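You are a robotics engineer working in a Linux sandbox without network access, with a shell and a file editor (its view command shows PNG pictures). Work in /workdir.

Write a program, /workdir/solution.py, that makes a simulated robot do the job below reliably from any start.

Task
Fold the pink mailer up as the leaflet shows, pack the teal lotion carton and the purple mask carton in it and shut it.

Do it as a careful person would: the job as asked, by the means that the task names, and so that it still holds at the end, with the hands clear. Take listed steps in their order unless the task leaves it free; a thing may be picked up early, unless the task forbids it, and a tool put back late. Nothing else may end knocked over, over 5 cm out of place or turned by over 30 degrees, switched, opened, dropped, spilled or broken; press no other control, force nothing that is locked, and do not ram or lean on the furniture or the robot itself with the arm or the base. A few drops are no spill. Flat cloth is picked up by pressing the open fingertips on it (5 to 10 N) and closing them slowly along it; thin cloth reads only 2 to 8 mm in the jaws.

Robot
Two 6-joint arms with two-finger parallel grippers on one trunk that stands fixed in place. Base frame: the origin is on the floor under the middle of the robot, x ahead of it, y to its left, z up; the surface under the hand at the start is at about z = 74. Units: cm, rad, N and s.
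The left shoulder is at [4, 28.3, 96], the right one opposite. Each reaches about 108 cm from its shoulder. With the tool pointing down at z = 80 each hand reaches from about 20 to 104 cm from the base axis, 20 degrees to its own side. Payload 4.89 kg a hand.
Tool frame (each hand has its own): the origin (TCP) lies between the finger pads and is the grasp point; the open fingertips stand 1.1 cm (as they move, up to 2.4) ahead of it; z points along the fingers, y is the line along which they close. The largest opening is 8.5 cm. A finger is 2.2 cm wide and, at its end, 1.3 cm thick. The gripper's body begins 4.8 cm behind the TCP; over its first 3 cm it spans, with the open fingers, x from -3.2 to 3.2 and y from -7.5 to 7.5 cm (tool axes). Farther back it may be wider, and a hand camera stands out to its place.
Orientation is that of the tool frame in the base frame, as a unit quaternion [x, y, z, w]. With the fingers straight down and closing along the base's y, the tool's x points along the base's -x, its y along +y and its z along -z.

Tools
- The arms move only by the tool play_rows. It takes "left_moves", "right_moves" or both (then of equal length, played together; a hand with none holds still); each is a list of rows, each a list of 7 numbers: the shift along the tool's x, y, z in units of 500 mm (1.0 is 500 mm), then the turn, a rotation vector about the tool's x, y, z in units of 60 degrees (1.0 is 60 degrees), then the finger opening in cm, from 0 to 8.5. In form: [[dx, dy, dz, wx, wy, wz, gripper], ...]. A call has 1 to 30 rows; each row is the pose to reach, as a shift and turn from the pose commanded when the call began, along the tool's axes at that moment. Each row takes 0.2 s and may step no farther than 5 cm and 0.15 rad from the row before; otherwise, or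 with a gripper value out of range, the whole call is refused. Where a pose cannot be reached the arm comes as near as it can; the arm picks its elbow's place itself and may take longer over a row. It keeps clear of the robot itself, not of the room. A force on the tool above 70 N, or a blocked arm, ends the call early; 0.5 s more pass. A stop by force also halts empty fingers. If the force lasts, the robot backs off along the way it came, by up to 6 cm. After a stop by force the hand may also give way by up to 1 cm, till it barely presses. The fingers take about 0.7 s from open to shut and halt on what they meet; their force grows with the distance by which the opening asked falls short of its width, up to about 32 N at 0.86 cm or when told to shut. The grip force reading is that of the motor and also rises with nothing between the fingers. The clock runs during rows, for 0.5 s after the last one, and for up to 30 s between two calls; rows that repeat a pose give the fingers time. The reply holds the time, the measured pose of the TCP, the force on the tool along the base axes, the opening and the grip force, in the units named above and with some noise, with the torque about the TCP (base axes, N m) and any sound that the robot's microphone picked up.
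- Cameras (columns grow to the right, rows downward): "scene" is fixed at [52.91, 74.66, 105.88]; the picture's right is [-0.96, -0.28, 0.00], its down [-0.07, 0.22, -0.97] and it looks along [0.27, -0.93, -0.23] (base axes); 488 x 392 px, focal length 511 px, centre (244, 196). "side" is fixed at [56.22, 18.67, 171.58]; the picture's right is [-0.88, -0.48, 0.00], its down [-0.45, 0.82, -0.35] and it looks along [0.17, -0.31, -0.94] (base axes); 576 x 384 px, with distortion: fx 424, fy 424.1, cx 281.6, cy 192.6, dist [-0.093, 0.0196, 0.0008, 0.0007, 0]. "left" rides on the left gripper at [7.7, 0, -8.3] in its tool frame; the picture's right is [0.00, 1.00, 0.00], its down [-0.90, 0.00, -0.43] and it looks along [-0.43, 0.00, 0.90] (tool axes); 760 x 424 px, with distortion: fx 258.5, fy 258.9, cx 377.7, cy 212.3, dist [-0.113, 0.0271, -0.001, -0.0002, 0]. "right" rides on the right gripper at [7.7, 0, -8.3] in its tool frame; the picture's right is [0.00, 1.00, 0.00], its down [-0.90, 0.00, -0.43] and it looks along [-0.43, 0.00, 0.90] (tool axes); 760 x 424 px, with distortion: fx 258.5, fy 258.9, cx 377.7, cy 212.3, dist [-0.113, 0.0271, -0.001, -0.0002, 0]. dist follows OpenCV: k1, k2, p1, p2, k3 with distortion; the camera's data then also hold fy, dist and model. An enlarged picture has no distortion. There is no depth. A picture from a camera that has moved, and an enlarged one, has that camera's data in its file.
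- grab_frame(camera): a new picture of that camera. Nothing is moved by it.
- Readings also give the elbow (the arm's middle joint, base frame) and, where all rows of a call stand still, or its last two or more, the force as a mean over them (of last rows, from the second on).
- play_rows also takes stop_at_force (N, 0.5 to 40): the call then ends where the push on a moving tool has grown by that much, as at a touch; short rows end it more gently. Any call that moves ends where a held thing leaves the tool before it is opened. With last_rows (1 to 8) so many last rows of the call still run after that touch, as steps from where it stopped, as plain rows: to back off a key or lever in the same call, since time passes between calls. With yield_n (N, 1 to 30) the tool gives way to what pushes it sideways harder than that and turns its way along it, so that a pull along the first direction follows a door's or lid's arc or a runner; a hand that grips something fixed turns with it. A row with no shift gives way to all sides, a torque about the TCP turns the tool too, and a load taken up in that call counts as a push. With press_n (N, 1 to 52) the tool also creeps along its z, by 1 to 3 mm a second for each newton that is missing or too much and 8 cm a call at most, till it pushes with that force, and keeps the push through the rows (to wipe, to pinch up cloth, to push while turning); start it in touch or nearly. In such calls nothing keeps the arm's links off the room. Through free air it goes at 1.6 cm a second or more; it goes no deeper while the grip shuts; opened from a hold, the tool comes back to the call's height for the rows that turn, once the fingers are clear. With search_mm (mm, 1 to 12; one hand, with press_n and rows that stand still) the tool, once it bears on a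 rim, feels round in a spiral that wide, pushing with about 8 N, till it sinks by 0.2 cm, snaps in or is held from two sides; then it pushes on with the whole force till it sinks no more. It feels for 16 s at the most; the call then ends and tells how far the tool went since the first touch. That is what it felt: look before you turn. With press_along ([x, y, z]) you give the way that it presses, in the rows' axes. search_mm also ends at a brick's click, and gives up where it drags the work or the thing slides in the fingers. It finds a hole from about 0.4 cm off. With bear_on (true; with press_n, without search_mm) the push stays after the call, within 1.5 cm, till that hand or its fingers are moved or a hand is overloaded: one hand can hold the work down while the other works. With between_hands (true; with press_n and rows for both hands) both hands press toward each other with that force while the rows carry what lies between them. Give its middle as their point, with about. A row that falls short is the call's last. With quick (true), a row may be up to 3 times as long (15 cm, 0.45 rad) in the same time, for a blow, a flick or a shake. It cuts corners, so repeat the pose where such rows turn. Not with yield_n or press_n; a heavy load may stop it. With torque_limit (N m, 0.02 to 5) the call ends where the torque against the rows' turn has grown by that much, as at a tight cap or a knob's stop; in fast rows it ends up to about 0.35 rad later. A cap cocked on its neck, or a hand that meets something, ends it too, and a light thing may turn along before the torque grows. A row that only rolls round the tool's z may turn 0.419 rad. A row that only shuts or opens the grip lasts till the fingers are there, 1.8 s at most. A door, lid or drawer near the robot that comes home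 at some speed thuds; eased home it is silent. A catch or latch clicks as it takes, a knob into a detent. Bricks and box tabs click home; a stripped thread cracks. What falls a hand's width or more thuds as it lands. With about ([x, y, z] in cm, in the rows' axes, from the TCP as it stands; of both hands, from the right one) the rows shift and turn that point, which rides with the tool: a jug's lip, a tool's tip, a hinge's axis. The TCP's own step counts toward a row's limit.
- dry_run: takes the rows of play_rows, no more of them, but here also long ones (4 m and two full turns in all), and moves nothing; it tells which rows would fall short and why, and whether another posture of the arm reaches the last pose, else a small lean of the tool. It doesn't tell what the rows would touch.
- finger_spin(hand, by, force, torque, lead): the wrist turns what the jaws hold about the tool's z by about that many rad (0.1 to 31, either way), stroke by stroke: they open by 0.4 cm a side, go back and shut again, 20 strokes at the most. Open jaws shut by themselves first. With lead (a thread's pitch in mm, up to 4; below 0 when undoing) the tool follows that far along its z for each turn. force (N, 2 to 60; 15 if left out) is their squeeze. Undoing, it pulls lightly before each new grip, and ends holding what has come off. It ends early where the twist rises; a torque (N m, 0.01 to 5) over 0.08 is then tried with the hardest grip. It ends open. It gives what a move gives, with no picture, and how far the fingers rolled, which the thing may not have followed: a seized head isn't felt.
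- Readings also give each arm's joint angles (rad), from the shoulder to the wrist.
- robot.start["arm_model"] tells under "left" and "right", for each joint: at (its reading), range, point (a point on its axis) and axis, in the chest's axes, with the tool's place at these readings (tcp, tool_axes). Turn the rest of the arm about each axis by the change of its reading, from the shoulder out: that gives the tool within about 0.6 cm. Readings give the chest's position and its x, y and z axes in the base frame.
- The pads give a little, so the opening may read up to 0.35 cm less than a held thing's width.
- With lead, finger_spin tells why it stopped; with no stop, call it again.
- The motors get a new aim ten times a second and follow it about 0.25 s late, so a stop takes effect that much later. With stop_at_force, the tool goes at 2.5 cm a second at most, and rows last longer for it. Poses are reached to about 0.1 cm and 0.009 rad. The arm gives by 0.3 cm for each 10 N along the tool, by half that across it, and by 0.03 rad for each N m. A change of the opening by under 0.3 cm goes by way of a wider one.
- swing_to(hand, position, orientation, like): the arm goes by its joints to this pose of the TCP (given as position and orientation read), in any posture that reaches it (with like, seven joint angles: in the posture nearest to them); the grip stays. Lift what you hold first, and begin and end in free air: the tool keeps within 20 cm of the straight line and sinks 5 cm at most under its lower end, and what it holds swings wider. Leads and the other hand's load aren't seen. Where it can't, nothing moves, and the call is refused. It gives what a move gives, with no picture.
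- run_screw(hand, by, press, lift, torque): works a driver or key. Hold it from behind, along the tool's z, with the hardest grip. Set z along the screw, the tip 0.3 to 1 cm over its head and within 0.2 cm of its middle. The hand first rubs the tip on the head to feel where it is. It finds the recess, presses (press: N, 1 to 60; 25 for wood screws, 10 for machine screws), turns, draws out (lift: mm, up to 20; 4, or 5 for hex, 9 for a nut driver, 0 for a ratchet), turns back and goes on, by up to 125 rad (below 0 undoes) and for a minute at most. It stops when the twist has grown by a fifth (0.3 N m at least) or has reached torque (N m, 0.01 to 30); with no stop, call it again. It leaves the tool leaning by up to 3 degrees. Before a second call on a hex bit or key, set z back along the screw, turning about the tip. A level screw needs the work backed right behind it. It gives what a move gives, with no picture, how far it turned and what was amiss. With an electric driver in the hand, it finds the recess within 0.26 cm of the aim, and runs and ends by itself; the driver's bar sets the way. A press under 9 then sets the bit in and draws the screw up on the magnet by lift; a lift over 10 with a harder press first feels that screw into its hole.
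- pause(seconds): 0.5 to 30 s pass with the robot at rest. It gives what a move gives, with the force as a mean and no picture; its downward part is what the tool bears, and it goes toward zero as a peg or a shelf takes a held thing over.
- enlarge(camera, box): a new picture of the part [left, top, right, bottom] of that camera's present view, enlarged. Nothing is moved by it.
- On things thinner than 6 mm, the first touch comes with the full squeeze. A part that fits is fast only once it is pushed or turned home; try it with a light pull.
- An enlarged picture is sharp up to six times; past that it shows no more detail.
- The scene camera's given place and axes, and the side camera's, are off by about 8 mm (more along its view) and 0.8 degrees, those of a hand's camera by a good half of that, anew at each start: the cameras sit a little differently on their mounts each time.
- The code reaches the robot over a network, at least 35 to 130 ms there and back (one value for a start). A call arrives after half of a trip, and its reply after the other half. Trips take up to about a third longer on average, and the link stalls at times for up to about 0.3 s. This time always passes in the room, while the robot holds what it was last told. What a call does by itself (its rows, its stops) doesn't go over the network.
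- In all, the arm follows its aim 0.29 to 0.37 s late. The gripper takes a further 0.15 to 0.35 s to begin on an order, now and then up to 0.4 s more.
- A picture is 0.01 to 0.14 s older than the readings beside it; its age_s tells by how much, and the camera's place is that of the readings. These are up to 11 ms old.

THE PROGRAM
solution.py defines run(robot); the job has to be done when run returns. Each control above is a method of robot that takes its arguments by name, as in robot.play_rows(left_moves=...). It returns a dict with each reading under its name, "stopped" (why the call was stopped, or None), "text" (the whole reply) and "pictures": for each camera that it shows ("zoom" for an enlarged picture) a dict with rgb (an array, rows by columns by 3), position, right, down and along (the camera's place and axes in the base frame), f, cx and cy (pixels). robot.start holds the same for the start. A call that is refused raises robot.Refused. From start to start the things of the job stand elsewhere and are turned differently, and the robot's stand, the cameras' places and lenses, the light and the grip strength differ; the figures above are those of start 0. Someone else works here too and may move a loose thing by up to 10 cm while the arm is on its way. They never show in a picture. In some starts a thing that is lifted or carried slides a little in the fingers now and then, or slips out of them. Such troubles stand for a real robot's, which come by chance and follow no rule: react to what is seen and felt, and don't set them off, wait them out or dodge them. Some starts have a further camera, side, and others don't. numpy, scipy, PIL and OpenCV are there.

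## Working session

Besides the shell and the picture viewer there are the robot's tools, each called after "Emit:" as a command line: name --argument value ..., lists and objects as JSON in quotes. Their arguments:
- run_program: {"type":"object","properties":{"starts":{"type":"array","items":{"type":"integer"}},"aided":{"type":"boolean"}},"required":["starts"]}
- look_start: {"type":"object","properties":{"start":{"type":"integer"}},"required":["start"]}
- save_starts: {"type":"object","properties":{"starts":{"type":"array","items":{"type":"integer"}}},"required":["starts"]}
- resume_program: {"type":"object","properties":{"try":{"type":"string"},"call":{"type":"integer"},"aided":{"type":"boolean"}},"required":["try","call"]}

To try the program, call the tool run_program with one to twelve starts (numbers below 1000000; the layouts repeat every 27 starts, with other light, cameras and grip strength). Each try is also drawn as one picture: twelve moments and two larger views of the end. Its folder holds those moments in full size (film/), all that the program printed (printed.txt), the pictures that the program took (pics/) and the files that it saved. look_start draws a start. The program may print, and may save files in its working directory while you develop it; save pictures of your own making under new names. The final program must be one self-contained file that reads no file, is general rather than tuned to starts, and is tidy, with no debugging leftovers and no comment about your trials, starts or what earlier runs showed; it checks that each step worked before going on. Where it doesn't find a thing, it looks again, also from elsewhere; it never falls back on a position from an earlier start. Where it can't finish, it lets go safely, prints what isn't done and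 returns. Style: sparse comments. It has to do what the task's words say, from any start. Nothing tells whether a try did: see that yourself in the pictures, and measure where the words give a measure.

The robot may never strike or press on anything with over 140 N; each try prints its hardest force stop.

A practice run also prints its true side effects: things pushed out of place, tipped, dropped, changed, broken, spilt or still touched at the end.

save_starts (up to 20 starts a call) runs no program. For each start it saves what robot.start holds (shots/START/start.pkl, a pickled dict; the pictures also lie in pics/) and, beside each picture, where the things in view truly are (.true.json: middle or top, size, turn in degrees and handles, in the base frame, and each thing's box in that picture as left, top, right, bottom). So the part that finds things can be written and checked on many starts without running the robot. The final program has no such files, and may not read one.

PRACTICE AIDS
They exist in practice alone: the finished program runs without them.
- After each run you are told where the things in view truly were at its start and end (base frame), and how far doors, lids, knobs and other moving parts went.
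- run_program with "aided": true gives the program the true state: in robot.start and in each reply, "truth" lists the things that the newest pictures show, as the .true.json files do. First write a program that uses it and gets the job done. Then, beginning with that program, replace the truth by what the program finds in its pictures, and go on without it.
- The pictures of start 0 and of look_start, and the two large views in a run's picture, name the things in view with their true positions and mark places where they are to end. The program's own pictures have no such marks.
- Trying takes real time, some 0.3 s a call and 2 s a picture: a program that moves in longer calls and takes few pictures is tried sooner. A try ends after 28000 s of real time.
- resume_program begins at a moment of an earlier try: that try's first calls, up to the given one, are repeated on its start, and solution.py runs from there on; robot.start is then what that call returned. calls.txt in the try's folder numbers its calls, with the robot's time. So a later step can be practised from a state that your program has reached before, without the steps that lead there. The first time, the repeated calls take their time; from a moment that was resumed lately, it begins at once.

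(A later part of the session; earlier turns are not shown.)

Emit:
run_program --starts '[4,31,14,41,18,45,13,17,0,23]' --aided true

```text
start 4: the program crashed; ended at 332 s after 217 calls; force stops 0; side effects: none; picture: runs/065_start4/film.png
truly, at the start (base frame, cm): pink mailer middle [73.4, -2.7, 74.2], turned -25.0 degrees; teal lotion carton middle [73.1, 35.2, 74.9], turned -97.0 degrees; pink mailer inside top [73.6, -2.4, 74.4], turned -25.0 degrees; purple mask carton middle [79.9, -31.2, 74.9], turned 82.0 degrees; pink mailer left lid wing middle [71.4, 16.2, 74.3], turned to -0.0 degrees (shut 90.0, open 0.0); pink mailer left back ear middle [67.2, 9.2, 74.3], turned to -0.0 degrees (shut 90.0, open 0.0); pink mailer left inner wall middle [56.7, 5.2, 74.3], turned to 0.0 degrees (shut 90.0, open 0.0); pink mailer left wall top middle [59.6, 3.8, 74.2], turned to 0.1 degrees (shut 90.0, open 0.0); pink mailer left outer wall middle [62.7, 2.4, 74.2], turned to 0.1 degrees (shut 90.0, open 0.0); pink mailer lid middle [80.4, 12.0, 74.3], turned to -0.5 degrees (shut 90.0, open 0.0); pink mailer back wall middle [77.0, 4.7, 74.3], turned to -1.1 degrees (shut 90.0, open 0.0); pink mailer front wall middle [69.9, -10.1, 74.2], turned to 1.1 degrees (shut 90.0, open 0.0); pink mailer tuck flap middle [83.7, 18.9, 74.2], turned to 0.0 degrees (shut 90.0, open 0.0); pink mailer left front ear middle [60.3, -5.4, 74.2], turned to 0.2 degrees (shut 90.0, open 0.0); clamp bar middle [73.0, 44.8, 75.4], turned 0.0 degrees; pink mailer right front ear middle [79.7, -14.6, 74.2], turned to 0.2 degrees (shut 90.0, open 0.0)
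truly, at the end (base frame, cm): pink mailer middle [75.6, -6.7, 74.2], turned -30.0 degrees; teal lotion carton middle [73.1, 35.2, 74.9], turned -97.0 degrees; pink mailer inside top [75.8, -6.4, 74.3], turned -30.0 degrees; purple mask carton middle [70.2, -26.7, 74.9], turned 53.0 degrees; pink mailer left front ear middle [62.2, -8.4, 74.2], turned to 0.3 degrees (shut 90.0, open 0.0); pink mailer front wall middle [71.5, -13.8, 74.2], turned to 0.3 degrees (shut 90.0, open 0.0); pink mailer left inner wall middle [60.8, 1.7, 76.8], turned to 57.7 degrees (shut 90.0, open 0.0); pink mailer left lid wing middle [75.0, 12.3, 74.2], turned to 0.5 degrees (shut 90.0, open 0.0); pink mailer left wall top middle [62.3, 0.9, 74.2], turned to 3.4 degrees (shut 90.0, open 0.0); pink mailer left back ear middle [70.2, 5.6, 74.2], turned to 0.4 degrees (shut 90.0, open 0.0); clamp bar middle [73.0, 44.8, 75.4], turned 0.0 degrees; teal colour bowl middle [65.3, -53.0, 76.6], turned 20.0 degrees; pink mailer left outer wall middle [65.2, -0.8, 74.2], turned to -0.1 degrees (shut 90.0, open 0.0); pink mailer right front ear middle [80.9, -19.1, 74.2], turned to 1.3 degrees (shut 90.0, open 0.0); clamp bar middle [73.0, 49.0, 75.4], turned 0.0 degrees; bar rest middle [73.0, 49.0, 74.5], turned 0.0 degrees
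truly, parts that move: pink mailer left lid wing turns from 90 (shut) to 0 (open) degrees: -0 at the start, -0 to 0.6 on the way, 0.5 at the end; pink mailer left back ear turns from 90 (shut) to 0 (open) degrees: -0 at the start, -0 to 0.7 on the way, 0.4 at the end; pink mailer left inner wall turns from 90 (shut) to 0 (open) degrees: 0 at the start, 0 to 99.6 on the way, 57.7 at the end; pink mailer left wall top turns from 90 (shut) to 0 (open) degrees: 0.1 at the start, 0 to 13.7 on the way, 3.4 at the end; pink mailer left outer wall turns from 90 (shut) to 0 (open) degrees: 0.1 at the start, -0.4 to 6.3 on the way, -0.1 at the end; pink mailer lid turns from 90 (shut) to 0 (open) degrees: -0.5 at the start, -0.6 to 0.2 on the way, -0 at the end; pink mailer back wall turns from 90 (shut) to 0 (open) degrees: -1.1 at the start, -1.6 to 1 on the way, 0 at the end; pink mailer front wall turns from 90 (shut) to 0 (open) degrees: 1.1 at the start, -0.3 to 1.2 on the way, 0.3 at the end
free the blank from the leaflet: the leaflet is not seen
fold the back wall up: the leaflet is not seen
free the blank from the leaflet: the blank and the stand are not both seen
fold the back wall up: the leaflet is not seen
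free the blank from the leaflet: the blank and the stand are not both seen
call limit

start 31: the program crashed; ended at 330 s after 201 calls; force stops 1, the hardest at 70 N; side effects: none; picture: runs/065_start31/film.png
truly, at the start (base frame, cm): pink mailer middle [73.5, -2.7, 74.2], turned -25.0 degrees; teal lotion carton middle [73.1, 35.2, 74.9], turned -97.0 degrees; pink mailer inside top [73.6, -2.4, 74.4], turned -25.0 degrees; purple mask carton middle [79.9, -31.2, 74.9], turned 82.0 degrees; clamp bar middle [73.0, 44.8, 75.4], turned 0.0 degrees; clamp bar middle [73.0, 49.0, 75.4], turned 0.0 degrees; bar rest middle [73.0, 49.0, 74.5], turned 0.0 degrees; clamp bar middle [73.0, 53.2, 75.4], turned 0.0 degrees; pink mailer left lid wing middle [71.5, 16.2, 74.3], turned to -0.0 degrees (shut 90.0, open 0.0); pink mailer tuck flap middle [83.7, 18.9, 74.2], turned to 0.0 degrees (shut 90.0, open 0.0); pink mailer front wall middle [70.0, -10.1, 74.1], turned to 1.1 degrees (shut 90.0, open 0.0); pink mailer left front ear middle [60.3, -5.4, 74.2], turned to 0.2 degrees (shut 90.0, open 0.0); pink mailer right front ear middle [79.7, -14.6, 74.2], turned to 0.2 degrees (shut 90.0, open 0.0); pink mailer lid middle [80.4, 12.0, 74.3], turned to -0.6 degrees (shut 90.0, open 0.0); pink mailer left back ear middle [67.2, 9.2, 74.3], turned to -0.0 degrees (shut 90.0, open 0.0); teal colour bowl middle [65.3, -53.0, 76.6], turned 20.0 degrees
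truly, at the end (base frame, cm): pink mailer middle [76.5, -4.6, 74.2], turned -34.0 degrees; teal lotion carton middle [73.1, 35.2, 74.9], turned -97.0 degrees; pink mailer inside top [76.7, -4.2, 74.3], turned -34.0 degrees; purple mask carton middle [63.8, -25.9, 74.9], turned 36.0 degrees; pink mailer left inner wall middle [62.1, 4.9, 76.7], turned to 56.4 degrees (shut 90.0, open 0.0); pink mailer front wall middle [71.9, -11.4, 74.2], turned to 0.0 degrees (shut 90.0, open 0.0); pink mailer left front ear middle [63.0, -5.4, 74.2], turned to 0.2 degrees (shut 90.0, open 0.0); pink mailer left back ear middle [71.9, 8.1, 74.2], turned to 0.4 degrees (shut 90.0, open 0.0); pink mailer left lid wing middle [77.2, 14.4, 74.2], turned to 0.4 degrees (shut 90.0, open 0.0); pink mailer left wall top middle [63.7, 3.9, 74.2], turned to 0.7 degrees (shut 90.0, open 0.0); pink mailer right front ear middle [81.0, -17.2, 74.2], turned to 1.3 degrees (shut 90.0, open 0.0); pink mailer left outer wall middle [66.5, 2.0, 74.2], turned to -0.1 degrees (shut 90.0, open 0.0)
truly, parts that move: pink mailer left lid wing turns from 90 (shut) to 0 (open) degrees: -0 at the start, -0 to 0.7 on the way, 0.4 at the end; pink mailer tuck flap turns from 90 (shut) to 0 (open) degrees: 0 at the start, 0 to 0.7 on the way, 0.4 at the end; pink mailer front wall turns from 90 (shut) to 0 (open) degrees: 1.1 at the start, -0.3 to 1.3 on the way, 0 at the end; pink mailer left front ear turns from 90 (shut) to 0 (open) degrees: 0.2 at the start, -0.2 to 1.3 on the way, 0.2 at the end; pink mailer right front ear turns from 90 (shut) to 0 (open) degrees: 0.2 at the start, -2.3 to 2.4 on the way, 1.3 at the end; pink mailer lid turns from 90 (shut) to 0 (open) degrees: -0.6 at the start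, -0.6 to 0.1 on the way, -0 at the end; pink mailer left back ear turns from 90 (shut) to 0 (open) degrees: -0 at the start, -0 to 0.8 on the way, 0.4 at the end; pink mailer left inner wall turns from 90 (shut) to 0 (open) degrees: 0 at the start, 0 to 100 on the way, 56.4 at the end
free the blank from the leaflet: the leaflet is not seen
fold the back wall up: the leaflet is not seen
free the blank from the leaflet: the blank and the stand are not both seen
call limit

start 14: the program crashed; ended at 333 s after 290 calls; force stops 2, the hardest at 73 N; side effects: care box right side is still touched; care box right roll is still touched; care box right inner is still touched; picture: runs/065_start14/film.png
truly, at the start (base frame, cm): pink mailer middle [81.1, 16.7, 74.2], turned 160.0 degrees; teal lotion carton middle [88.4, 36.0, 74.9], turned -43.0 degrees; pink mailer inside top [80.9, 16.3, 74.3], turned 160.0 degrees; purple mask carton middle [98.8, -16.2, 74.9], turned -4.0 degrees; pink mailer right inner wall middle [63.6, 23.1, 74.2], turned to -0.0 degrees (shut 90.0, open 0.0); pink mailer right wall top middle [66.7, 22.0, 74.2], turned to -0.0 degrees (shut 90.0, open 0.0); pink mailer right front ear middle [73.8, 27.9, 74.2], turned to -0.0 degrees (shut 90.0, open 0.0); pink mailer right outer wall middle [69.9, 20.8, 74.2], turned to -0.0 degrees (shut 90.0, open 0.0); pink mailer right back ear middle [68.2, 12.8, 74.2], turned to 0.1 degrees (shut 90.0, open 0.0); pink mailer front wall middle [83.9, 24.3, 74.2], turned to -0.2 degrees (shut 90.0, open 0.0); clamp bar middle [83.0, 59.8, 75.4], turned 0.0 degrees; pink mailer right lid wing middle [66.1, 4.9, 74.2], turned to 0.1 degrees (shut 90.0, open 0.0)
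truly, at the end (base frame, cm): pink mailer middle [78.9, 26.2, 74.2], turned 160.0 degrees; teal lotion carton middle [89.0, 37.5, 74.9], turned -27.0 degrees; pink mailer inside top [78.7, 25.8, 74.3], turned 160.0 degrees; purple mask carton middle [100.6, -18.3, 74.9], turned 16.0 degrees; pink mailer right inner wall middle [64.7, 31.3, 77.2], turned to 89.4 degrees (shut 90.0, open 0.0); pink mailer right wall top middle [64.5, 31.3, 74.2], turned to 10.9 degrees (shut 90.0, open 0.0); pink mailer right outer wall middle [67.7, 30.2, 74.1], turned to -0.1 degrees (shut 90.0, open 0.0); pink mailer right front ear middle [71.5, 37.4, 74.2], turned to 0.3 degrees (shut 90.0, open 0.0); pink mailer right back ear middle [66.0, 22.2, 74.2], turned to 0.3 degrees (shut 90.0, open 0.0); pink mailer front wall middle [81.6, 33.8, 74.2], turned to 0.1 degrees (shut 90.0, open 0.0); pink mailer back wall middle [76.1, 18.4, 74.2], turned to -0.0 degrees (shut 90.0, open 0.0); pink mailer right lid wing middle [64.0, 14.2, 74.2], turned to 0.3 degrees (shut 90.0, open 0.0); pink mailer lid middle [73.3, 10.9, 74.2], turned to -0.0 degrees (shut 90.0, open 0.0); pink mailer left front ear middle [91.7, 30.1, 74.2], turned to 1.2 degrees (shut 90.0, open 0.0); pink mailer left lid wing middle [82.7, 7.5, 74.2], turned to 1.3 degrees (shut 90.0, open 0.0); pink mailer left outer wall middle [90.0, 22.1, 74.2], turned to 1.4 degrees (shut 90.0, open 0.0)
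truly, parts that move: pink mailer right inner wall turns from 90 (shut) to 0 (open) degrees: -0 at the start, -0 to 100 on the way, 89.4 at the end; pink mailer right wall top turns from 90 (shut) to 0 (open) degrees: -0 at the start, -0.1 to 16.9 on the way, 10.9 at the end; pink mailer right front ear turns from 90 (shut) to 0 (open) degrees: -0 at the start, -0.5 to 2.1 on the way, 0.3 at the end; pink mailer right outer wall turns from 90 (shut) to 0 (open) degrees: -0 at the start, -6.6 to 9.2 on the way, -0.1 at the end; pink mailer right back ear turns from 90 (shut) to 0 (open) degrees: 0.1 at the start, -0.1 to 0.7 on the way, 0.3 at the end; pink mailer front wall turns from 90 (shut) to 0 (open) degrees: -0.2 at the start, -0.8 to 1.3 on the way, 0.1 at the end; pink mailer right lid wing turns from 90 (shut) to 0 (open) degrees: 0.1 at the start, 0.1 to 0.6 on the way, 0.3 at the end; pink mailer tuck flap turns from 90 (shut) to 0 (open) degrees: 0 at the start, -0.2 to 0.5 on the way, 0.4 at the end
free the blank from the leaflet: a move was stopped: stopped in row 1 (left hand): the force on the tool passed its limit at 70 N (the readings are from after the stop); the commanded pose is now the measured one
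free the blank from the leaflet: the leaflet is out of reach
free the blank from the leaflet: the leaflet is out of reach
call limit

start 41: the program ran to its end; ended at 299 s after 178 calls; force stops 0; side effects: none; picture: runs/065_start41/film.png
truly, at the start (base frame, cm): pink mailer middle [81.2, 16.7, 74.2], turned 159.0 degrees; teal lotion carton middle [88.4, 36.0, 74.9], turned -43.0 degrees; pink mailer inside top [81.1, 16.3, 74.3], turned 159.0 degrees; purple mask carton middle [98.8, -16.2, 74.9], turned -4.0 degrees; pink mailer right front ear middle [73.9, 28.0, 74.2], turned to -0.0 degrees (shut 90.0, open 0.0); pink mailer right inner wall middle [63.8, 23.2, 74.2], turned to -0.0 degrees (shut 90.0, open 0.0); pink mailer right wall top middle [66.9, 22.1, 74.2], turned to -0.0 degrees (shut 90.0, open 0.0); pink mailer right outer wall middle [70.0, 20.9, 74.2], turned to -0.0 degrees (shut 90.0, open 0.0); pink mailer front wall middle [84.1, 24.4, 74.2], turned to -0.2 degrees (shut 90.0, open 0.0); pink mailer right back ear middle [68.3, 12.9, 74.2], turned to 0.1 degrees (shut 90.0, open 0.0); clamp bar middle [83.0, 59.8, 75.4], turned 0.0 degrees; clamp bar middle [83.0, 64.0, 75.4], turned 0.0 degrees; pink mailer back wall middle [78.3, 9.0, 74.2], turned to 0.3 degrees (shut 90.0, open 0.0); pink mailer right lid wing middle [66.2, 5.0, 74.2], turned to 0.1 degrees (shut 90.0, open 0.0); bar rest middle [83.0, 64.0, 74.5], turned 0.0 degrees
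truly, at the end (base frame, cm): pink mailer middle [79.1, 15.2, 74.1], turned 164.0 degrees; teal lotion carton middle [87.8, 36.8, 74.9], turned -48.0 degrees; pink mailer inside top [79.0, 14.8, 74.3], turned 164.0 degrees; purple mask carton middle [102.1, -18.6, 74.9], turned 18.0 degrees; pink mailer right front ear middle [71.0, 25.9, 74.2], turned to 1.1 degrees (shut 90.0, open 0.0); pink mailer right inner wall middle [61.3, 20.3, 74.8], turned to 11.3 degrees (shut 90.0, open 0.0); pink mailer right wall top middle [64.4, 19.4, 74.2], turned to 1.0 degrees (shut 90.0, open 0.0); teal colour bowl middle [75.3, -38.0, 76.6], turned 20.0 degrees; pink mailer tuck flap middle [72.6, -7.8, 74.2], turned to 0.2 degrees (shut 90.0, open 0.0); pink mailer right outer wall middle [67.7, 18.5, 74.1], turned to 0.0 degrees (shut 90.0, open 0.0); pink mailer front wall middle [81.4, 23.1, 74.2], turned to 0.0 degrees (shut 90.0, open 0.0); pink mailer right lid wing middle [65.1, 2.3, 74.2], turned to 0.2 degrees (shut 90.0, open 0.0); pink mailer lid middle [74.7, -0.4, 74.1], turned to -0.0 degrees (shut 90.0, open 0.0); pink mailer right back ear middle [66.6, 10.4, 74.1], turned to 0.0 degrees (shut 90.0, open 0.0); pink mailer left lid wing middle [84.2, -3.1, 74.2], turned to 0.8 degrees (shut 90.0, open 0.0); clamp bar middle [83.0, 59.8, 75.4], turned 0.0 degrees
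truly, parts that move: pink mailer right front ear turns from 90 (shut) to 0 (open) degrees: -0 at the start, -1 to 1.2 on the way, 1.1 at the end; pink mailer right inner wall turns from 90 (shut) to 0 (open) degrees: -0 at the start, -2.6 to 90.9 on the way, 11.3 at the end; pink mailer right wall top turns from 90 (shut) to 0 (open) degrees: -0 at the start, -0.9 to 13.3 on the way, 1 at the end; pink mailer right outer wall turns from 90 (shut) to 0 (open) degrees: -0 at the start, -3.1 to 4.9 on the way, 0 at the end; pink mailer front wall turns from 90 (shut) to 0 (open) degrees: -0.2 at the start, -0.8 to 0.9 on the way, 0 at the end; pink mailer right back ear turns from 90 (shut) to 0 (open) degrees: 0.1 at the start, -0 to 0.6 on the way, 0 at the end; pink mailer back wall turns from 90 (shut) to 0 (open) degrees: 0.3 at the start, -1 to 1.1 on the way, 0 at the end; pink mailer right lid wing turns from 90 (shut) to 0 (open) degrees: 0.1 at the start, 0.1 to 0.5 on the way, 0.2 at the end
Stopped: could not flatten the blank. Not done: fold the back wall up.

start 18: the program crashed; ended at 307 s after 172 calls; force stops 0; side effects: none; picture: runs/065_start18/film.png
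truly, at the start (base frame, cm): pink mailer middle [79.7, -14.8, 74.3], turned -17.0 degrees; teal lotion carton middle [72.8, 18.6, 74.9], turned -29.0 degrees; pink mailer inside top [79.8, -14.4, 74.4], turned -17.0 degrees; purple mask carton middle [70.1, -33.6, 74.9], turned -5.0 degrees; pink mailer left lid wing middle [75.0, 3.6, 74.5], turned to -0.0 degrees (shut 90.0, open 0.0); pink mailer left inner wall middle [61.9, -9.4, 74.3], turned to -0.0 degrees (shut 90.0, open 0.0); pink mailer left back ear middle [71.8, -4.0, 74.4], turned to -0.0 degrees (shut 90.0, open 0.0); pink mailer left wall top middle [65.1, -10.4, 74.3], turned to -0.0 degrees (shut 90.0, open 0.0); teal colour bowl middle [65.3, -48.0, 76.6], turned 20.0 degrees; pink mailer left front ear middle [67.1, -19.4, 74.2], turned to 0.0 degrees (shut 90.0, open 0.0); pink mailer left outer wall middle [68.3, -11.4, 74.3], turned to -0.0 degrees (shut 90.0, open 0.0); pink mailer front wall middle [77.3, -22.6, 74.2], turned to 0.6 degrees (shut 90.0, open 0.0); pink mailer lid middle [84.4, 0.7, 74.5], turned to -0.0 degrees (shut 90.0, open 0.0); pink mailer tuck flap middle [86.7, 8.0, 74.5], turned to -0.0 degrees (shut 90.0, open 0.0); pink mailer back wall middle [82.1, -7.0, 74.4], turned to -0.4 degrees (shut 90.0, open 0.0); pink colour bowl middle [82.3, -49.0, 76.6], turned -20.0 degrees
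truly, at the end (base frame, cm): pink mailer middle [84.0, -15.6, 74.2], turned 13.0 degrees; teal lotion carton middle [72.7, 19.4, 74.9], turned -24.0 degrees; pink mailer inside top [83.9, -15.2, 74.4], turned 13.0 degrees; purple mask carton middle [70.1, -33.6, 74.9], turned -5.0 degrees; pink mailer left inner wall middle [67.3, -19.3, 76.9], turned to 52.8 degrees (shut 90.0, open 0.0); pink mailer left wall top middle [69.1, -18.9, 74.3], turned to 6.9 degrees (shut 90.0, open 0.0); pink mailer left outer wall middle [72.4, -18.2, 74.2], turned to -0.1 degrees (shut 90.0, open 0.0); pink mailer left front ear middle [75.3, -25.8, 74.3], turned to -0.1 degrees (shut 90.0, open 0.0); teal colour bowl middle [65.3, -48.0, 76.6], turned 20.0 degrees; pink mailer left back ear middle [71.8, -10.0, 74.2], turned to 0.2 degrees (shut 90.0, open 0.0); clamp bar middle [73.0, 49.8, 75.4], turned 0.0 degrees; pink mailer left lid wing middle [70.8, -1.9, 74.2], turned to 0.4 degrees (shut 90.0, open 0.0); pink mailer tuck flap middle [78.8, 7.8, 74.2], turned to 0.3 degrees (shut 90.0, open 0.0); pink mailer front wall middle [85.8, -23.5, 74.3], turned to -0.5 degrees (shut 90.0, open 0.0); clamp bar middle [73.0, 54.0, 75.4], turned 0.0 degrees; bar rest middle [73.0, 54.0, 74.5], turned 0.0 degrees
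truly, parts that move: pink mailer left lid wing turns from 90 (shut) to 0 (open) degrees: -0 at the start, -0.1 to 0.4 on the way, 0.4 at the end; pink mailer left inner wall turns from 90 (shut) to 0 (open) degrees: -0 at the start, -0 to 100.3 on the way, 52.8 at the end; pink mailer left back ear turns from 90 (shut) to 0 (open) degrees: -0 at the start, -0 to 0.3 on the way, 0.2 at the end; pink mailer left wall top turns from 90 (shut) to 0 (open) degrees: -0 at the start, -0 to 20.1 on the way, 6.9 at the end; pink mailer left front ear turns from 90 (shut) to 0 (open) degrees: 0 at the start, -0.1 to 1.3 on the way, -0.1 at the end; pink mailer left outer wall turns from 90 (shut) to 0 (open) degrees: -0 at the start, -1.2 to 4.4 on the way, -0.1 at the end; pink mailer front wall turns from 90 (shut) to 0 (open) degrees: 0.6 at the start, -0.5 to 1.3 on the way, -0.5 at the end; pink mailer lid turns from 90 (shut) to 0 (open) degrees: -0 at the start, -0.2 to 1.8 on the way, 0.1 at the end
slipped

start 45: the program crashed; ended at 274 s after 163 calls; force stops 2, the hardest at 70 N; side effects: none; picture: runs/065_start45/film.png
truly, at the start (base frame, cm): pink mailer middle [79.7, -14.8, 74.3], turned -17.0 degrees; teal lotion carton middle [72.8, 18.6, 74.9], turned -29.0 degrees; pink mailer inside top [79.8, -14.4, 74.4], turned -17.0 degrees; purple mask carton middle [70.1, -33.6, 74.9], turned -5.0 degrees; teal colour bowl middle [65.3, -48.0, 76.6], turned 20.0 degrees; pink colour bowl middle [82.3, -49.0, 76.6], turned -20.0 degrees; pink mailer left lid wing middle [75.0, 3.6, 74.5], turned to -0.0 degrees (shut 90.0, open 0.0); pink mailer left back ear middle [71.8, -4.0, 74.4], turned to -0.0 degrees (shut 90.0, open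 0.0); pink mailer tuck flap middle [86.7, 8.0, 74.5], turned to -0.0 degrees (shut 90.0, open 0.0); pink mailer left front ear middle [67.1, -19.4, 74.2], turned to 0.0 degrees (shut 90.0, open 0.0); pink mailer front wall middle [77.3, -22.6, 74.2], turned to 0.6 degrees (shut 90.0, open 0.0); pink mailer lid middle [84.4, 0.7, 74.5], turned to -0.0 degrees (shut 90.0, open 0.0); pink mailer left inner wall middle [61.9, -9.4, 74.3], turned to -0.0 degrees (shut 90.0, open 0.0); pink mailer left wall top middle [65.1, -10.4, 74.3], turned to -0.0 degrees (shut 90.0, open 0.0); pink mailer left outer wall middle [68.3, -11.4, 74.3], turned to -0.0 degrees (shut 90.0, open 0.0); tint tray middle [67.5, -74.0, 76.6], turned -90.0 degrees
truly, at the end (base frame, cm): pink mailer middle [83.1, -22.3, 74.2], turned 16.0 degrees; teal lotion carton middle [72.8, 18.6, 74.9], turned -29.0 degrees; pink mailer inside top [83.0, -21.9, 74.3], turned 16.0 degrees; purple mask carton middle [70.6, -36.7, 74.9], turned -8.0 degrees; pink mailer left inner wall middle [66.3, -26.9, 76.6], turned to 49.6 degrees (shut 90.0, open 0.0); pink mailer left wall top middle [68.4, -26.4, 74.2], turned to 4.1 degrees (shut 90.0, open 0.0); pink mailer left outer wall middle [71.6, -25.5, 74.2], turned to 0.0 degrees (shut 90.0, open 0.0); pink mailer left back ear middle [70.6, -17.4, 74.2], turned to 0.2 degrees (shut 90.0, open 0.0); teal colour bowl middle [65.3, -48.0, 76.6], turned 20.0 degrees; pink mailer left front ear middle [74.9, -32.9, 74.2], turned to -0.2 degrees (shut 90.0, open 0.0); pink mailer left lid wing middle [69.1, -9.3, 74.2], turned to 0.3 degrees (shut 90.0, open 0.0); clamp bar middle [73.0, 49.8, 75.4], turned 0.0 degrees; pink mailer back wall middle [80.9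, -14.3, 74.2], turned to 0.3 degrees (shut 90.0, open 0.0); pink mailer lid middle [78.7, -6.6, 74.2], turned to 0.0 degrees (shut 90.0, open 0.0); pink mailer front wall middle [85.3, -30.1, 74.2], turned to -0.5 degrees (shut 90.0, open 0.0); clamp bar middle [73.0, 54.0, 75.4], turned 0.0 degrees
truly, parts that move: pink mailer left lid wing turns from 90 (shut) to 0 (open) degrees: -0 at the start, -0 to 0.3 on the way, 0.3 at the end; pink mailer left back ear turns from 90 (shut) to 0 (open) degrees: -0 at the start, -0 to 0.2 on the way, 0.2 at the end; pink mailer tuck flap turns from 90 (shut) to 0 (open) degrees: -0 at the start, -0 to 1 on the way, 0.8 at the end; pink mailer left front ear turns from 90 (shut) to 0 (open) degrees: 0 at the start, -0.2 to 0.9 on the way, -0.2 at the end; pink mailer front wall turns from 90 (shut) to 0 (open) degrees: 0.6 at the start, -0.5 to 1.2 on the way, -0.5 at the end; pink mailer lid turns from 90 (shut) to 0 (open) degrees: -0 at the start, -0.6 to 1.3 on the way, 0 at the end; pink mailer left inner wall turns from 90 (shut) to 0 (open) degrees: -0 at the start, -0 to 89.9 on the way, 49.6 at the end; pink mailer left wall top turns from 90 (shut) to 0 (open) degrees: -0 at the start, -0 to 15.4 on the way, 4.1 at the end
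slipped

start 13: the program crashed; ended at 337 s after 103 calls; force stops 0; side effects: care box front is still touched; care leaflet is still touched; picture: runs/065_start13/film.png
truly, at the start (base frame, cm): pink mailer middle [77.7, 0.1, 74.2], turned -127.0 degrees; teal lotion carton middle [69.3, 29.1, 74.9], turned -63.0 degrees; pink mailer inside top [78.0, -0.1, 74.4], turned -127.0 degrees; purple mask carton middle [77.3, -27.7, 74.9], turned -30.0 degrees; pink mailer left front ear middle [77.7, 13.6, 74.2], turned to -0.0 degrees (shut 90.0, open 0.0); clamp bar middle [73.0, 54.8, 75.4], turned 0.0 degrees; teal colour bowl middle [65.3, -43.0, 76.6], turned 20.0 degrees; tint tray middle [67.5, -69.0, 76.6], turned -90.0 degrees; pink mailer front wall middle [71.1, 5.1, 74.2], turned to 0.1 degrees (shut 90.0, open 0.0); clamp bar middle [73.0, 59.0, 75.4], turned 0.0 degrees; bar rest middle [73.0, 59.0, 74.5], turned 0.0 degrees; pink mailer left wall top middle [86.9, 12.3, 74.2], turned to 0.2 degrees (shut 90.0, open 0.0); pink mailer left inner wall middle [88.9, 14.9, 74.2], turned to 0.4 degrees (shut 90.0, open 0.0); pink mailer left outer wall middle [84.8, 9.6, 74.2], turned to -0.7 degrees (shut 90.0, open 0.0)
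truly, at the end (base frame, cm): pink mailer middle [58.2, 3.5, 74.5], turned -143.0 degrees; teal lotion carton middle [69.3, 29.1, 74.9], turned -63.0 degrees; pink mailer inside top [58.4, 3.2, 74.7], turned -143.0 degrees; purple mask carton middle [78.0, -28.7, 74.9], turned -28.0 degrees; pink mailer front wall middle [54.9, 7.9, 77.6], turned to 81.8 degrees (shut 90.0, open 0.0); pink mailer left lid wing middle [75.8, -3.6, 74.4], turned to -0.1 degrees (shut 90.0, open 0.0); pink mailer left front ear middle [63.5, 14.3, 77.5], turned to 0.1 degrees (shut 90.0, open 0.0); pink mailer lid middle [67.9, -9.5, 74.5], turned to 0.7 degrees (shut 90.0, open 0.0); pink mailer tuck flap middle [72.5, -15.6, 75.2], turned to 13.3 degrees (shut 90.0, open 0.0); pink mailer left outer wall middle [67.7, 10.6, 74.5], turned to 0.2 degrees (shut 90.0, open 0.0); pink mailer left back ear middle [71.6, 3.5, 74.4], turned to 0.2 degrees (shut 90.0, open 0.0); pink mailer left wall top middle [70.4, 12.6, 74.5], turned to 0.2 degrees (shut 90.0, open 0.0); pink mailer right front ear middle [46.3, 1.4, 77.6], turned to 0.3 degrees (shut 90.0, open 0.0); pink mailer back wall middle [63.1, -3.1, 74.4], turned to 1.2 degrees (shut 90.0, open 0.0); pink mailer right outer wall middle [48.6, -3.7, 74.6], turned to -0.1 degrees (shut 90.0, open 0.0); pink mailer left inner wall middle [73.0, 14.6, 74.5], turned to 0.4 degrees (shut 90.0, open 0.0)
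truly, parts that move: pink mailer left front ear turns from 90 (shut) to 0 (open) degrees: -0 at the start, -0 to 0.1 on the way, 0.1 at the end; pink mailer front wall turns from 90 (shut) to 0 (open) degrees: 0.1 at the start, -0.1 to 99.3 on the way, 81.8 at the end; pink mailer left wall top turns from 90 (shut) to 0 (open) degrees: 0.2 at the start, 0.1 to 1.2 on the way, 0.2 at the end; pink mailer left inner wall turns from 90 (shut) to 0 (open) degrees: 0.4 at the start, 0 to 1.9 on the way, 0.4 at the end; pink mailer left outer wall turns from 90 (shut) to 0 (open) degrees: -0.7 at the start, -4.1 to 0.3 on the way, 0.2 at the end; pink mailer right inner wall turns from 90 (shut) to 0 (open) degrees: 0.1 at the start, 0.1 to 0.1 on the way, 0.1 at the end; pink mailer right wall top turns from 90 (shut) to 0 (open) degrees: 0.2 at the start, 0.1 to 0.2 on the way, 0.1 at the end; pink mailer right outer wall turns from 90 (shut) to 0 (open) degrees: -0.2 at the start, -1.2 to 1 on the way, -0.1 at the end
call limit

start 17: the program crashed; ended at 333 s after 117 calls; force stops 0; side effects: care box is still touched; care box front is still touched; care leaflet is still touched; picture: runs/065_start17/film.png
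truly, at the start (base frame, cm): pink mailer middle [79.0, 14.4, 74.3], turned -81.0 degrees; teal lotion carton middle [70.0, 39.8, 74.9], turned -93.0 degrees; pink mailer inside top [79.4, 14.5, 74.4], turned -81.0 degrees; purple mask carton middle [67.3, -12.7, 74.9], turned -46.0 degrees; pink mailer left inner wall middle [76.1, 32.8, 74.3], turned to -0.0 degrees (shut 90.0, open 0.0); pink mailer left front ear middle [69.4, 23.8, 74.2], turned to -0.0 degrees (shut 90.0, open 0.0); pink mailer left wall top middle [76.6, 29.5, 74.3], turned to -0.1 degrees (shut 90.0, open 0.0); clamp bar middle [78.0, 59.8, 75.4], turned 0.0 degrees; pink mailer right front ear middle [72.6, 2.5, 74.2], turned to 0.1 degrees (shut 90.0, open 0.0); pink mailer left outer wall middle [77.1, 26.2, 74.3], turned to -0.4 degrees (shut 90.0, open 0.0); clamp bar middle [78.0, 64.0, 75.4], turned 0.0 degrees; bar rest middle [78.0, 64.0, 74.5], turned 0.0 degrees; clamp bar middle [78.0, 68.2, 75.4], turned 0.0 degrees; pink mailer front wall middle [70.9, 13.1, 74.2], turned to 0.0 degrees (shut 90.0, open 0.0); pink mailer right inner wall middle [81.8, -4.0, 74.2], turned to -0.0 degrees (shut 90.0, open 0.0); pink mailer right wall top middle [81.3, -0.7, 74.2], turned to -0.0 degrees (shut 90.0, open 0.0)
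truly, at the end (base frame, cm): pink mailer middle [63.2, 12.3, 75.0], turned -67.0 degrees; teal lotion carton middle [70.0, 44.0, 74.9], turned 180.0 degrees; pink mailer inside top [63.5, 12.5, 75.1], turned -67.0 degrees; purple mask carton middle [69.9, -26.1, 74.9], turned 0.0 degrees; pink mailer front wall middle [58.7, 10.4, 78.2], turned to 93.3 degrees (shut 90.0, open 0.0); pink mailer tuck flap middle [85.1, 21.8, 74.3], turned to 2.7 degrees (shut 90.0, open 0.0); pink mailer lid middle [78.1, 18.8, 74.5], turned to -2.1 degrees (shut 90.0, open 0.0); pink mailer right lid wing middle [82.0, 9.7, 74.5], turned to -0.2 degrees (shut 90.0, open 0.0); pink mailer right front ear middle [62.9, 0.5, 78.0], turned to 0.4 degrees (shut 90.0, open 0.0); pink mailer right outer wall middle [67.9, 1.4, 75.0], turned to 0.2 degrees (shut 90.0, open 0.0); pink mailer left front ear middle [54.4, 20.3, 78.1], turned to 0.3 degrees (shut 90.0, open 0.0); pink mailer back wall middle [70.7, 15.6, 74.8], turned to 1.0 degrees (shut 90.0, open 0.0); pink mailer left outer wall middle [58.5, 23.3, 75.0], turned to 0.0 degrees (shut 90.0, open 0.0); pink mailer right back ear middle [74.8, 5.7, 74.8], turned to 0.0 degrees (shut 90.0, open 0.0); pink mailer right wall top middle [69.2, -1.7, 75.0], turned to 0.2 degrees (shut 90.0, open 0.0); pink mailer left lid wing middle [74.1, 27.9, 74.6], turned to -0.0 degrees (shut 90.0, open 0.0)
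truly, parts that move: pink mailer left inner wall turns from 90 (shut) to 0 (open) degrees: -0 at the start, -0 to -0 on the way, -0 at the end; pink mailer left front ear turns from 90 (shut) to 0 (open) degrees: -0 at the start, -0 to 0.4 on the way, 0.3 at the end; pink mailer left wall top turns from 90 (shut) to 0 (open) degrees: -0.1 at the start, -0.1 to -0 on the way, -0 at the end; pink mailer right front ear turns from 90 (shut) to 0 (open) degrees: 0.1 at the start, 0.1 to 0.5 on the way, 0.4 at the end; pink mailer left outer wall turns from 90 (shut) to 0 (open) degrees: -0.4 at the start, -0.4 to 0.4 on the way, 0 at the end; pink mailer front wall turns from 90 (shut) to 0 (open) degrees: 0 at the start, 0 to 100.8 on the way, 93.3 at the end; pink mailer right inner wall turns from 90 (shut) to 0 (open) degrees: -0 at the start, -0 to 0.5 on the way, 0.4 at the end; pink mailer right wall top turns from 90 (shut) to 0 (open) degrees: -0 at the start, -0 to 0.3 on the way, 0.2 at the end
call limit

start 0: the program crashed; ended at 331 s after 185 calls; force stops 0; side effects: care box back is still touched; care box left side is still touched; picture: runs/065_start0/film.png
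truly, at the start (base frame, cm): pink mailer middle [77.7, -6.1, 74.3], turned -59.0 degrees; teal lotion carton middle [76.9, 20.4, 74.9], turned -165.0 degrees; pink mailer inside top [78.0, -5.9, 74.4], turned -59.0 degrees; purple mask carton middle [69.4, -35.1, 74.9], turned -21.0 degrees; pink mailer left inner wall middle [68.1, 9.8, 74.1], turned to 0.0 degrees (shut 90.0, open 0.0); pink mailer left wall top middle [69.8, 6.9, 74.1], turned to 0.1 degrees (shut 90.0, open 0.0); pink mailer right front ear middle [76.4, -19.5, 74.4], turned to -0.0 degrees (shut 90.0, open 0.0); pink mailer left outer wall middle [71.5, 4.0, 74.1], turned to 0.7 degrees (shut 90.0, open 0.0); pink mailer front wall middle [70.7, -10.4, 74.3], turned to 0.0 degrees (shut 90.0, open 0.0); pink mailer left front ear middle [65.2, -1.1, 74.2], turned to 0.9 degrees (shut 90.0, open 0.0); pink mailer left back ear middle [79.0, 7.2, 74.2], turned to 0.9 degrees (shut 90.0, open 0.0); teal colour bowl middle [70.3, -53.0, 76.6], turned 20.0 degrees; pink mailer right outer wall middle [83.9, -16.3, 74.4], turned to -0.6 degrees (shut 90.0, open 0.0); pink mailer right wall top middle [85.6, -19.2, 74.4], turned to -0.2 degrees (shut 90.0, open 0.0); pink mailer right inner wall middle [87.3, -22.0, 74.4], turned to -0.1 degrees (shut 90.0, open 0.0); clamp bar middle [78.0, 44.8, 75.4], turned 0.0 degrees
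truly, at the end (base frame, cm): pink mailer middle [74.2, 0.2, 74.1], turned 83.0 degrees; teal lotion carton middle [76.2, 27.9, 74.9], turned -180.0 degrees; pink mailer inside top [73.8, 0.2, 74.3], turned 83.0 degrees; purple mask carton middle [69.7, -40.0, 74.9], turned 1.0 degrees; pink mailer left wall top middle [72.2, -15.0, 74.1], turned to 1.2 degrees (shut 90.0, open 0.0); pink mailer left inner wall middle [71.8, -18.2, 74.2], turned to 0.1 degrees (shut 90.0, open 0.0); pink mailer left outer wall middle [72.7, -11.6, 74.1], turned to -0.1 degrees (shut 90.0, open 0.0); pink mailer back wall middle [71.5, 0.5, 76.0], turned to 144.0 degrees (shut 90.0, open 0.0); pink mailer left back ear middle [69.7, -10.0, 76.3], turned to -13.5 degrees (shut 90.0, open 0.0); pink mailer left lid wing middle [76.8, -10.1, 80.6], turned to 1.1 degrees (shut 90.0, open 0.0); pink mailer left front ear middle [80.7, -11.5, 74.9], turned to 0.8 degrees (shut 90.0, open 0.0); pink mailer lid middle [78.0, -0.3, 80.6], turned to 0.8 degrees (shut 90.0, open 0.0); pink mailer front wall middle [82.2, -0.8, 74.9], turned to 15.4 degrees (shut 90.0, open 0.0); pink mailer tuck flap middle [84.3, -1.1, 85.0], turned to 1.1 degrees (shut 90.0, open 0.0); pink mailer right back ear middle [72.5, 11.2, 76.3], turned to -13.3 degrees (shut 90.0, open 0.0); pink mailer right lid wing middle [79.3, 9.5, 80.6], turned to 0.3 degrees (shut 90.0, open 0.0)
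truly, parts that move: pink mailer left inner wall turns from 90 (shut) to 0 (open) degrees: 0 at the start, 0 to 0.1 on the way, 0.1 at the end; pink mailer left wall top turns from 90 (shut) to 0 (open) degrees: 0.1 at the start, -0.1 to 1.2 on the way, 1.2 at the end; pink mailer right front ear turns from 90 (shut) to 0 (open) degrees: -0 at the start, -0 to 0.5 on the way, 0.5 at the end; pink mailer left outer wall turns from 90 (shut) to 0 (open) degrees: 0.7 at the start, -0.3 to 0.8 on the way, -0.1 at the end; pink mailer front wall turns from 90 (shut) to 0 (open) degrees: 0 at the start, 0 to 99.7 on the way, 15.4 at the end; pink mailer left front ear turns from 90 (shut) to 0 (open) degrees: 0.9 at the start, 0.7 to 0.9 on the way, 0.8 at the end; pink mailer left back ear turns from 90 (shut) to 0 (open) degrees: 0.9 at the start, -13.5 to 1 on the way, -13.5 at the end; pink mailer right outer wall turns from 90 (shut) to 0 (open) degrees: -0.6 at the start, -1.8 to 0.3 on the way, 0 at the end
call limit

start 23: the program crashed; ended at 335 s after 168 calls; force stops 1, the hardest at 70 N; side effects: care box front is still touched; care box flap is still touched; picture: runs/065_start23/film.png
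truly, at the start (base frame, cm): pink mailer middle [80.5, 20.6, 74.3], turned -137.0 degrees; teal lotion carton middle [70.3, 46.1, 74.9], turned 68.0 degrees; pink mailer inside top [80.8, 20.3, 74.5], turned -137.0 degrees; purple mask carton middle [67.7, -4.5, 74.9], turned -128.0 degrees; clamp bar middle [73.0, 54.8, 75.4], turned 0.0 degrees; pink mailer right inner wall middle [66.8, 8.0, 74.2], turned to 0.1 degrees (shut 90.0, open 0.0); clamp bar middle [73.0, 59.0, 75.4], turned 0.0 degrees; bar rest middle [73.0, 59.0, 74.5], turned 0.0 degrees; pink mailer right wall top middle [69.2, 10.2, 74.2], turned to 0.1 degrees (shut 90.0, open 0.0); pink mailer front wall middle [75.0, 26.6, 74.3], turned to 0.0 degrees (shut 90.0, open 0.0); clamp bar middle [73.0, 63.2, 75.4], turned 0.0 degrees; pink mailer right front ear middle [67.1, 19.2, 74.2], turned to 1.1 degrees (shut 90.0, open 0.0); pink mailer right outer wall middle [71.7, 12.5, 74.2], turned to 1.0 degrees (shut 90.0, open 0.0); pink mailer left front ear middle [82.9, 33.8, 74.5], turned to -0.0 degrees (shut 90.0, open 0.0); pink mailer right back ear middle [78.0, 7.3, 74.2], turned to 1.2 degrees (shut 90.0, open 0.0); pink mailer right lid wing middle [84.2, 1.9, 74.2], turned to 0.7 degrees (shut 90.0, open 0.0)
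truly, at the end (base frame, cm): pink mailer middle [64.7, 10.3, 74.2], turned -138.0 degrees; teal lotion carton middle [66.9, 51.2, 74.9], turned -11.0 degrees; pink mailer inside top [64.9, 10.0, 74.4], turned -138.0 degrees; purple mask carton middle [76.8, -23.9, 74.9], turned -180.0 degrees; pink mailer tuck flap middle [80.6, -7.5, 74.1], turned to 0.5 degrees (shut 90.0, open 0.0); pink mailer front wall middle [59.2, 16.4, 74.1], turned to 0.8 degrees (shut 90.0, open 0.0); pink mailer left front ear middle [67.3, 23.5, 74.2], turned to 0.6 degrees (shut 90.0, open 0.0); pink mailer lid middle [75.5, -1.8, 74.2], turned to -0.3 degrees (shut 90.0, open 0.0); pink mailer left outer wall middle [73.5, 18.2, 74.2], turned to 0.4 degrees (shut 90.0, open 0.0); pink mailer right lid wing middle [68.1, -8.4, 74.2], turned to 0.2 degrees (shut 90.0, open 0.0); pink mailer left wall top middle [76.1, 20.5, 74.3], turned to -0.1 degrees (shut 90.0, open 0.0); pink mailer right front ear middle [51.3, 9.1, 74.2], turned to 0.9 degrees (shut 90.0, open 0.0); pink mailer back wall middle [70.2, 4.2, 74.3], turned to -1.2 degrees (shut 90.0, open 0.0); pink mailer left inner wall middle [78.5, 22.7, 74.3], turned to 0.1 degrees (shut 90.0, open 0.0); pink mailer left lid wing middle [82.9, 4.8, 74.2], turned to 0.9 degrees (shut 90.0, open 0.0); pink mailer left back ear middle [78.1, 11.5, 74.3], turned to 0.9 degrees (shut 90.0, open 0.0)
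truly, parts that move: pink mailer right inner wall turns from 90 (shut) to 0 (open) degrees: 0.1 at the start, 0 to 0.2 on the way, -0 at the end; pink mailer right wall top turns from 90 (shut) to 0 (open) degrees: 0.1 at the start, -0.1 to 0.7 on the way, -0.1 at the end; pink mailer front wall turns from 90 (shut) to 0 (open) degrees: 0 at the start, 0 to 99.3 on the way, 0.8 at the end; pink mailer right front ear turns from 90 (shut) to 0 (open) degrees: 1.1 at the start, 0.4 to 1.4 on the way, 0.9 at the end; pink mailer right outer wall turns from 90 (shut) to 0 (open) degrees: 1 at the start, -0.8 to 1.6 on the way, -0 at the end; pink mailer left front ear turns from 90 (shut) to 0 (open) degrees: -0 at the start, -0 to 1.3 on the way, 0.6 at the end; pink mailer right back ear turns from 90 (shut) to 0 (open) degrees: 1.2 at the start, -0 to 1.6 on the way, 0.9 at the end; pink mailer right lid wing turns from 90 (shut) to 0 (open) degrees: 0.7 at the start, -0.5 to 0.9 on the way, 0.2 at the end
move the purple mask carton aside: the right hand met something unexpected
call limit
```

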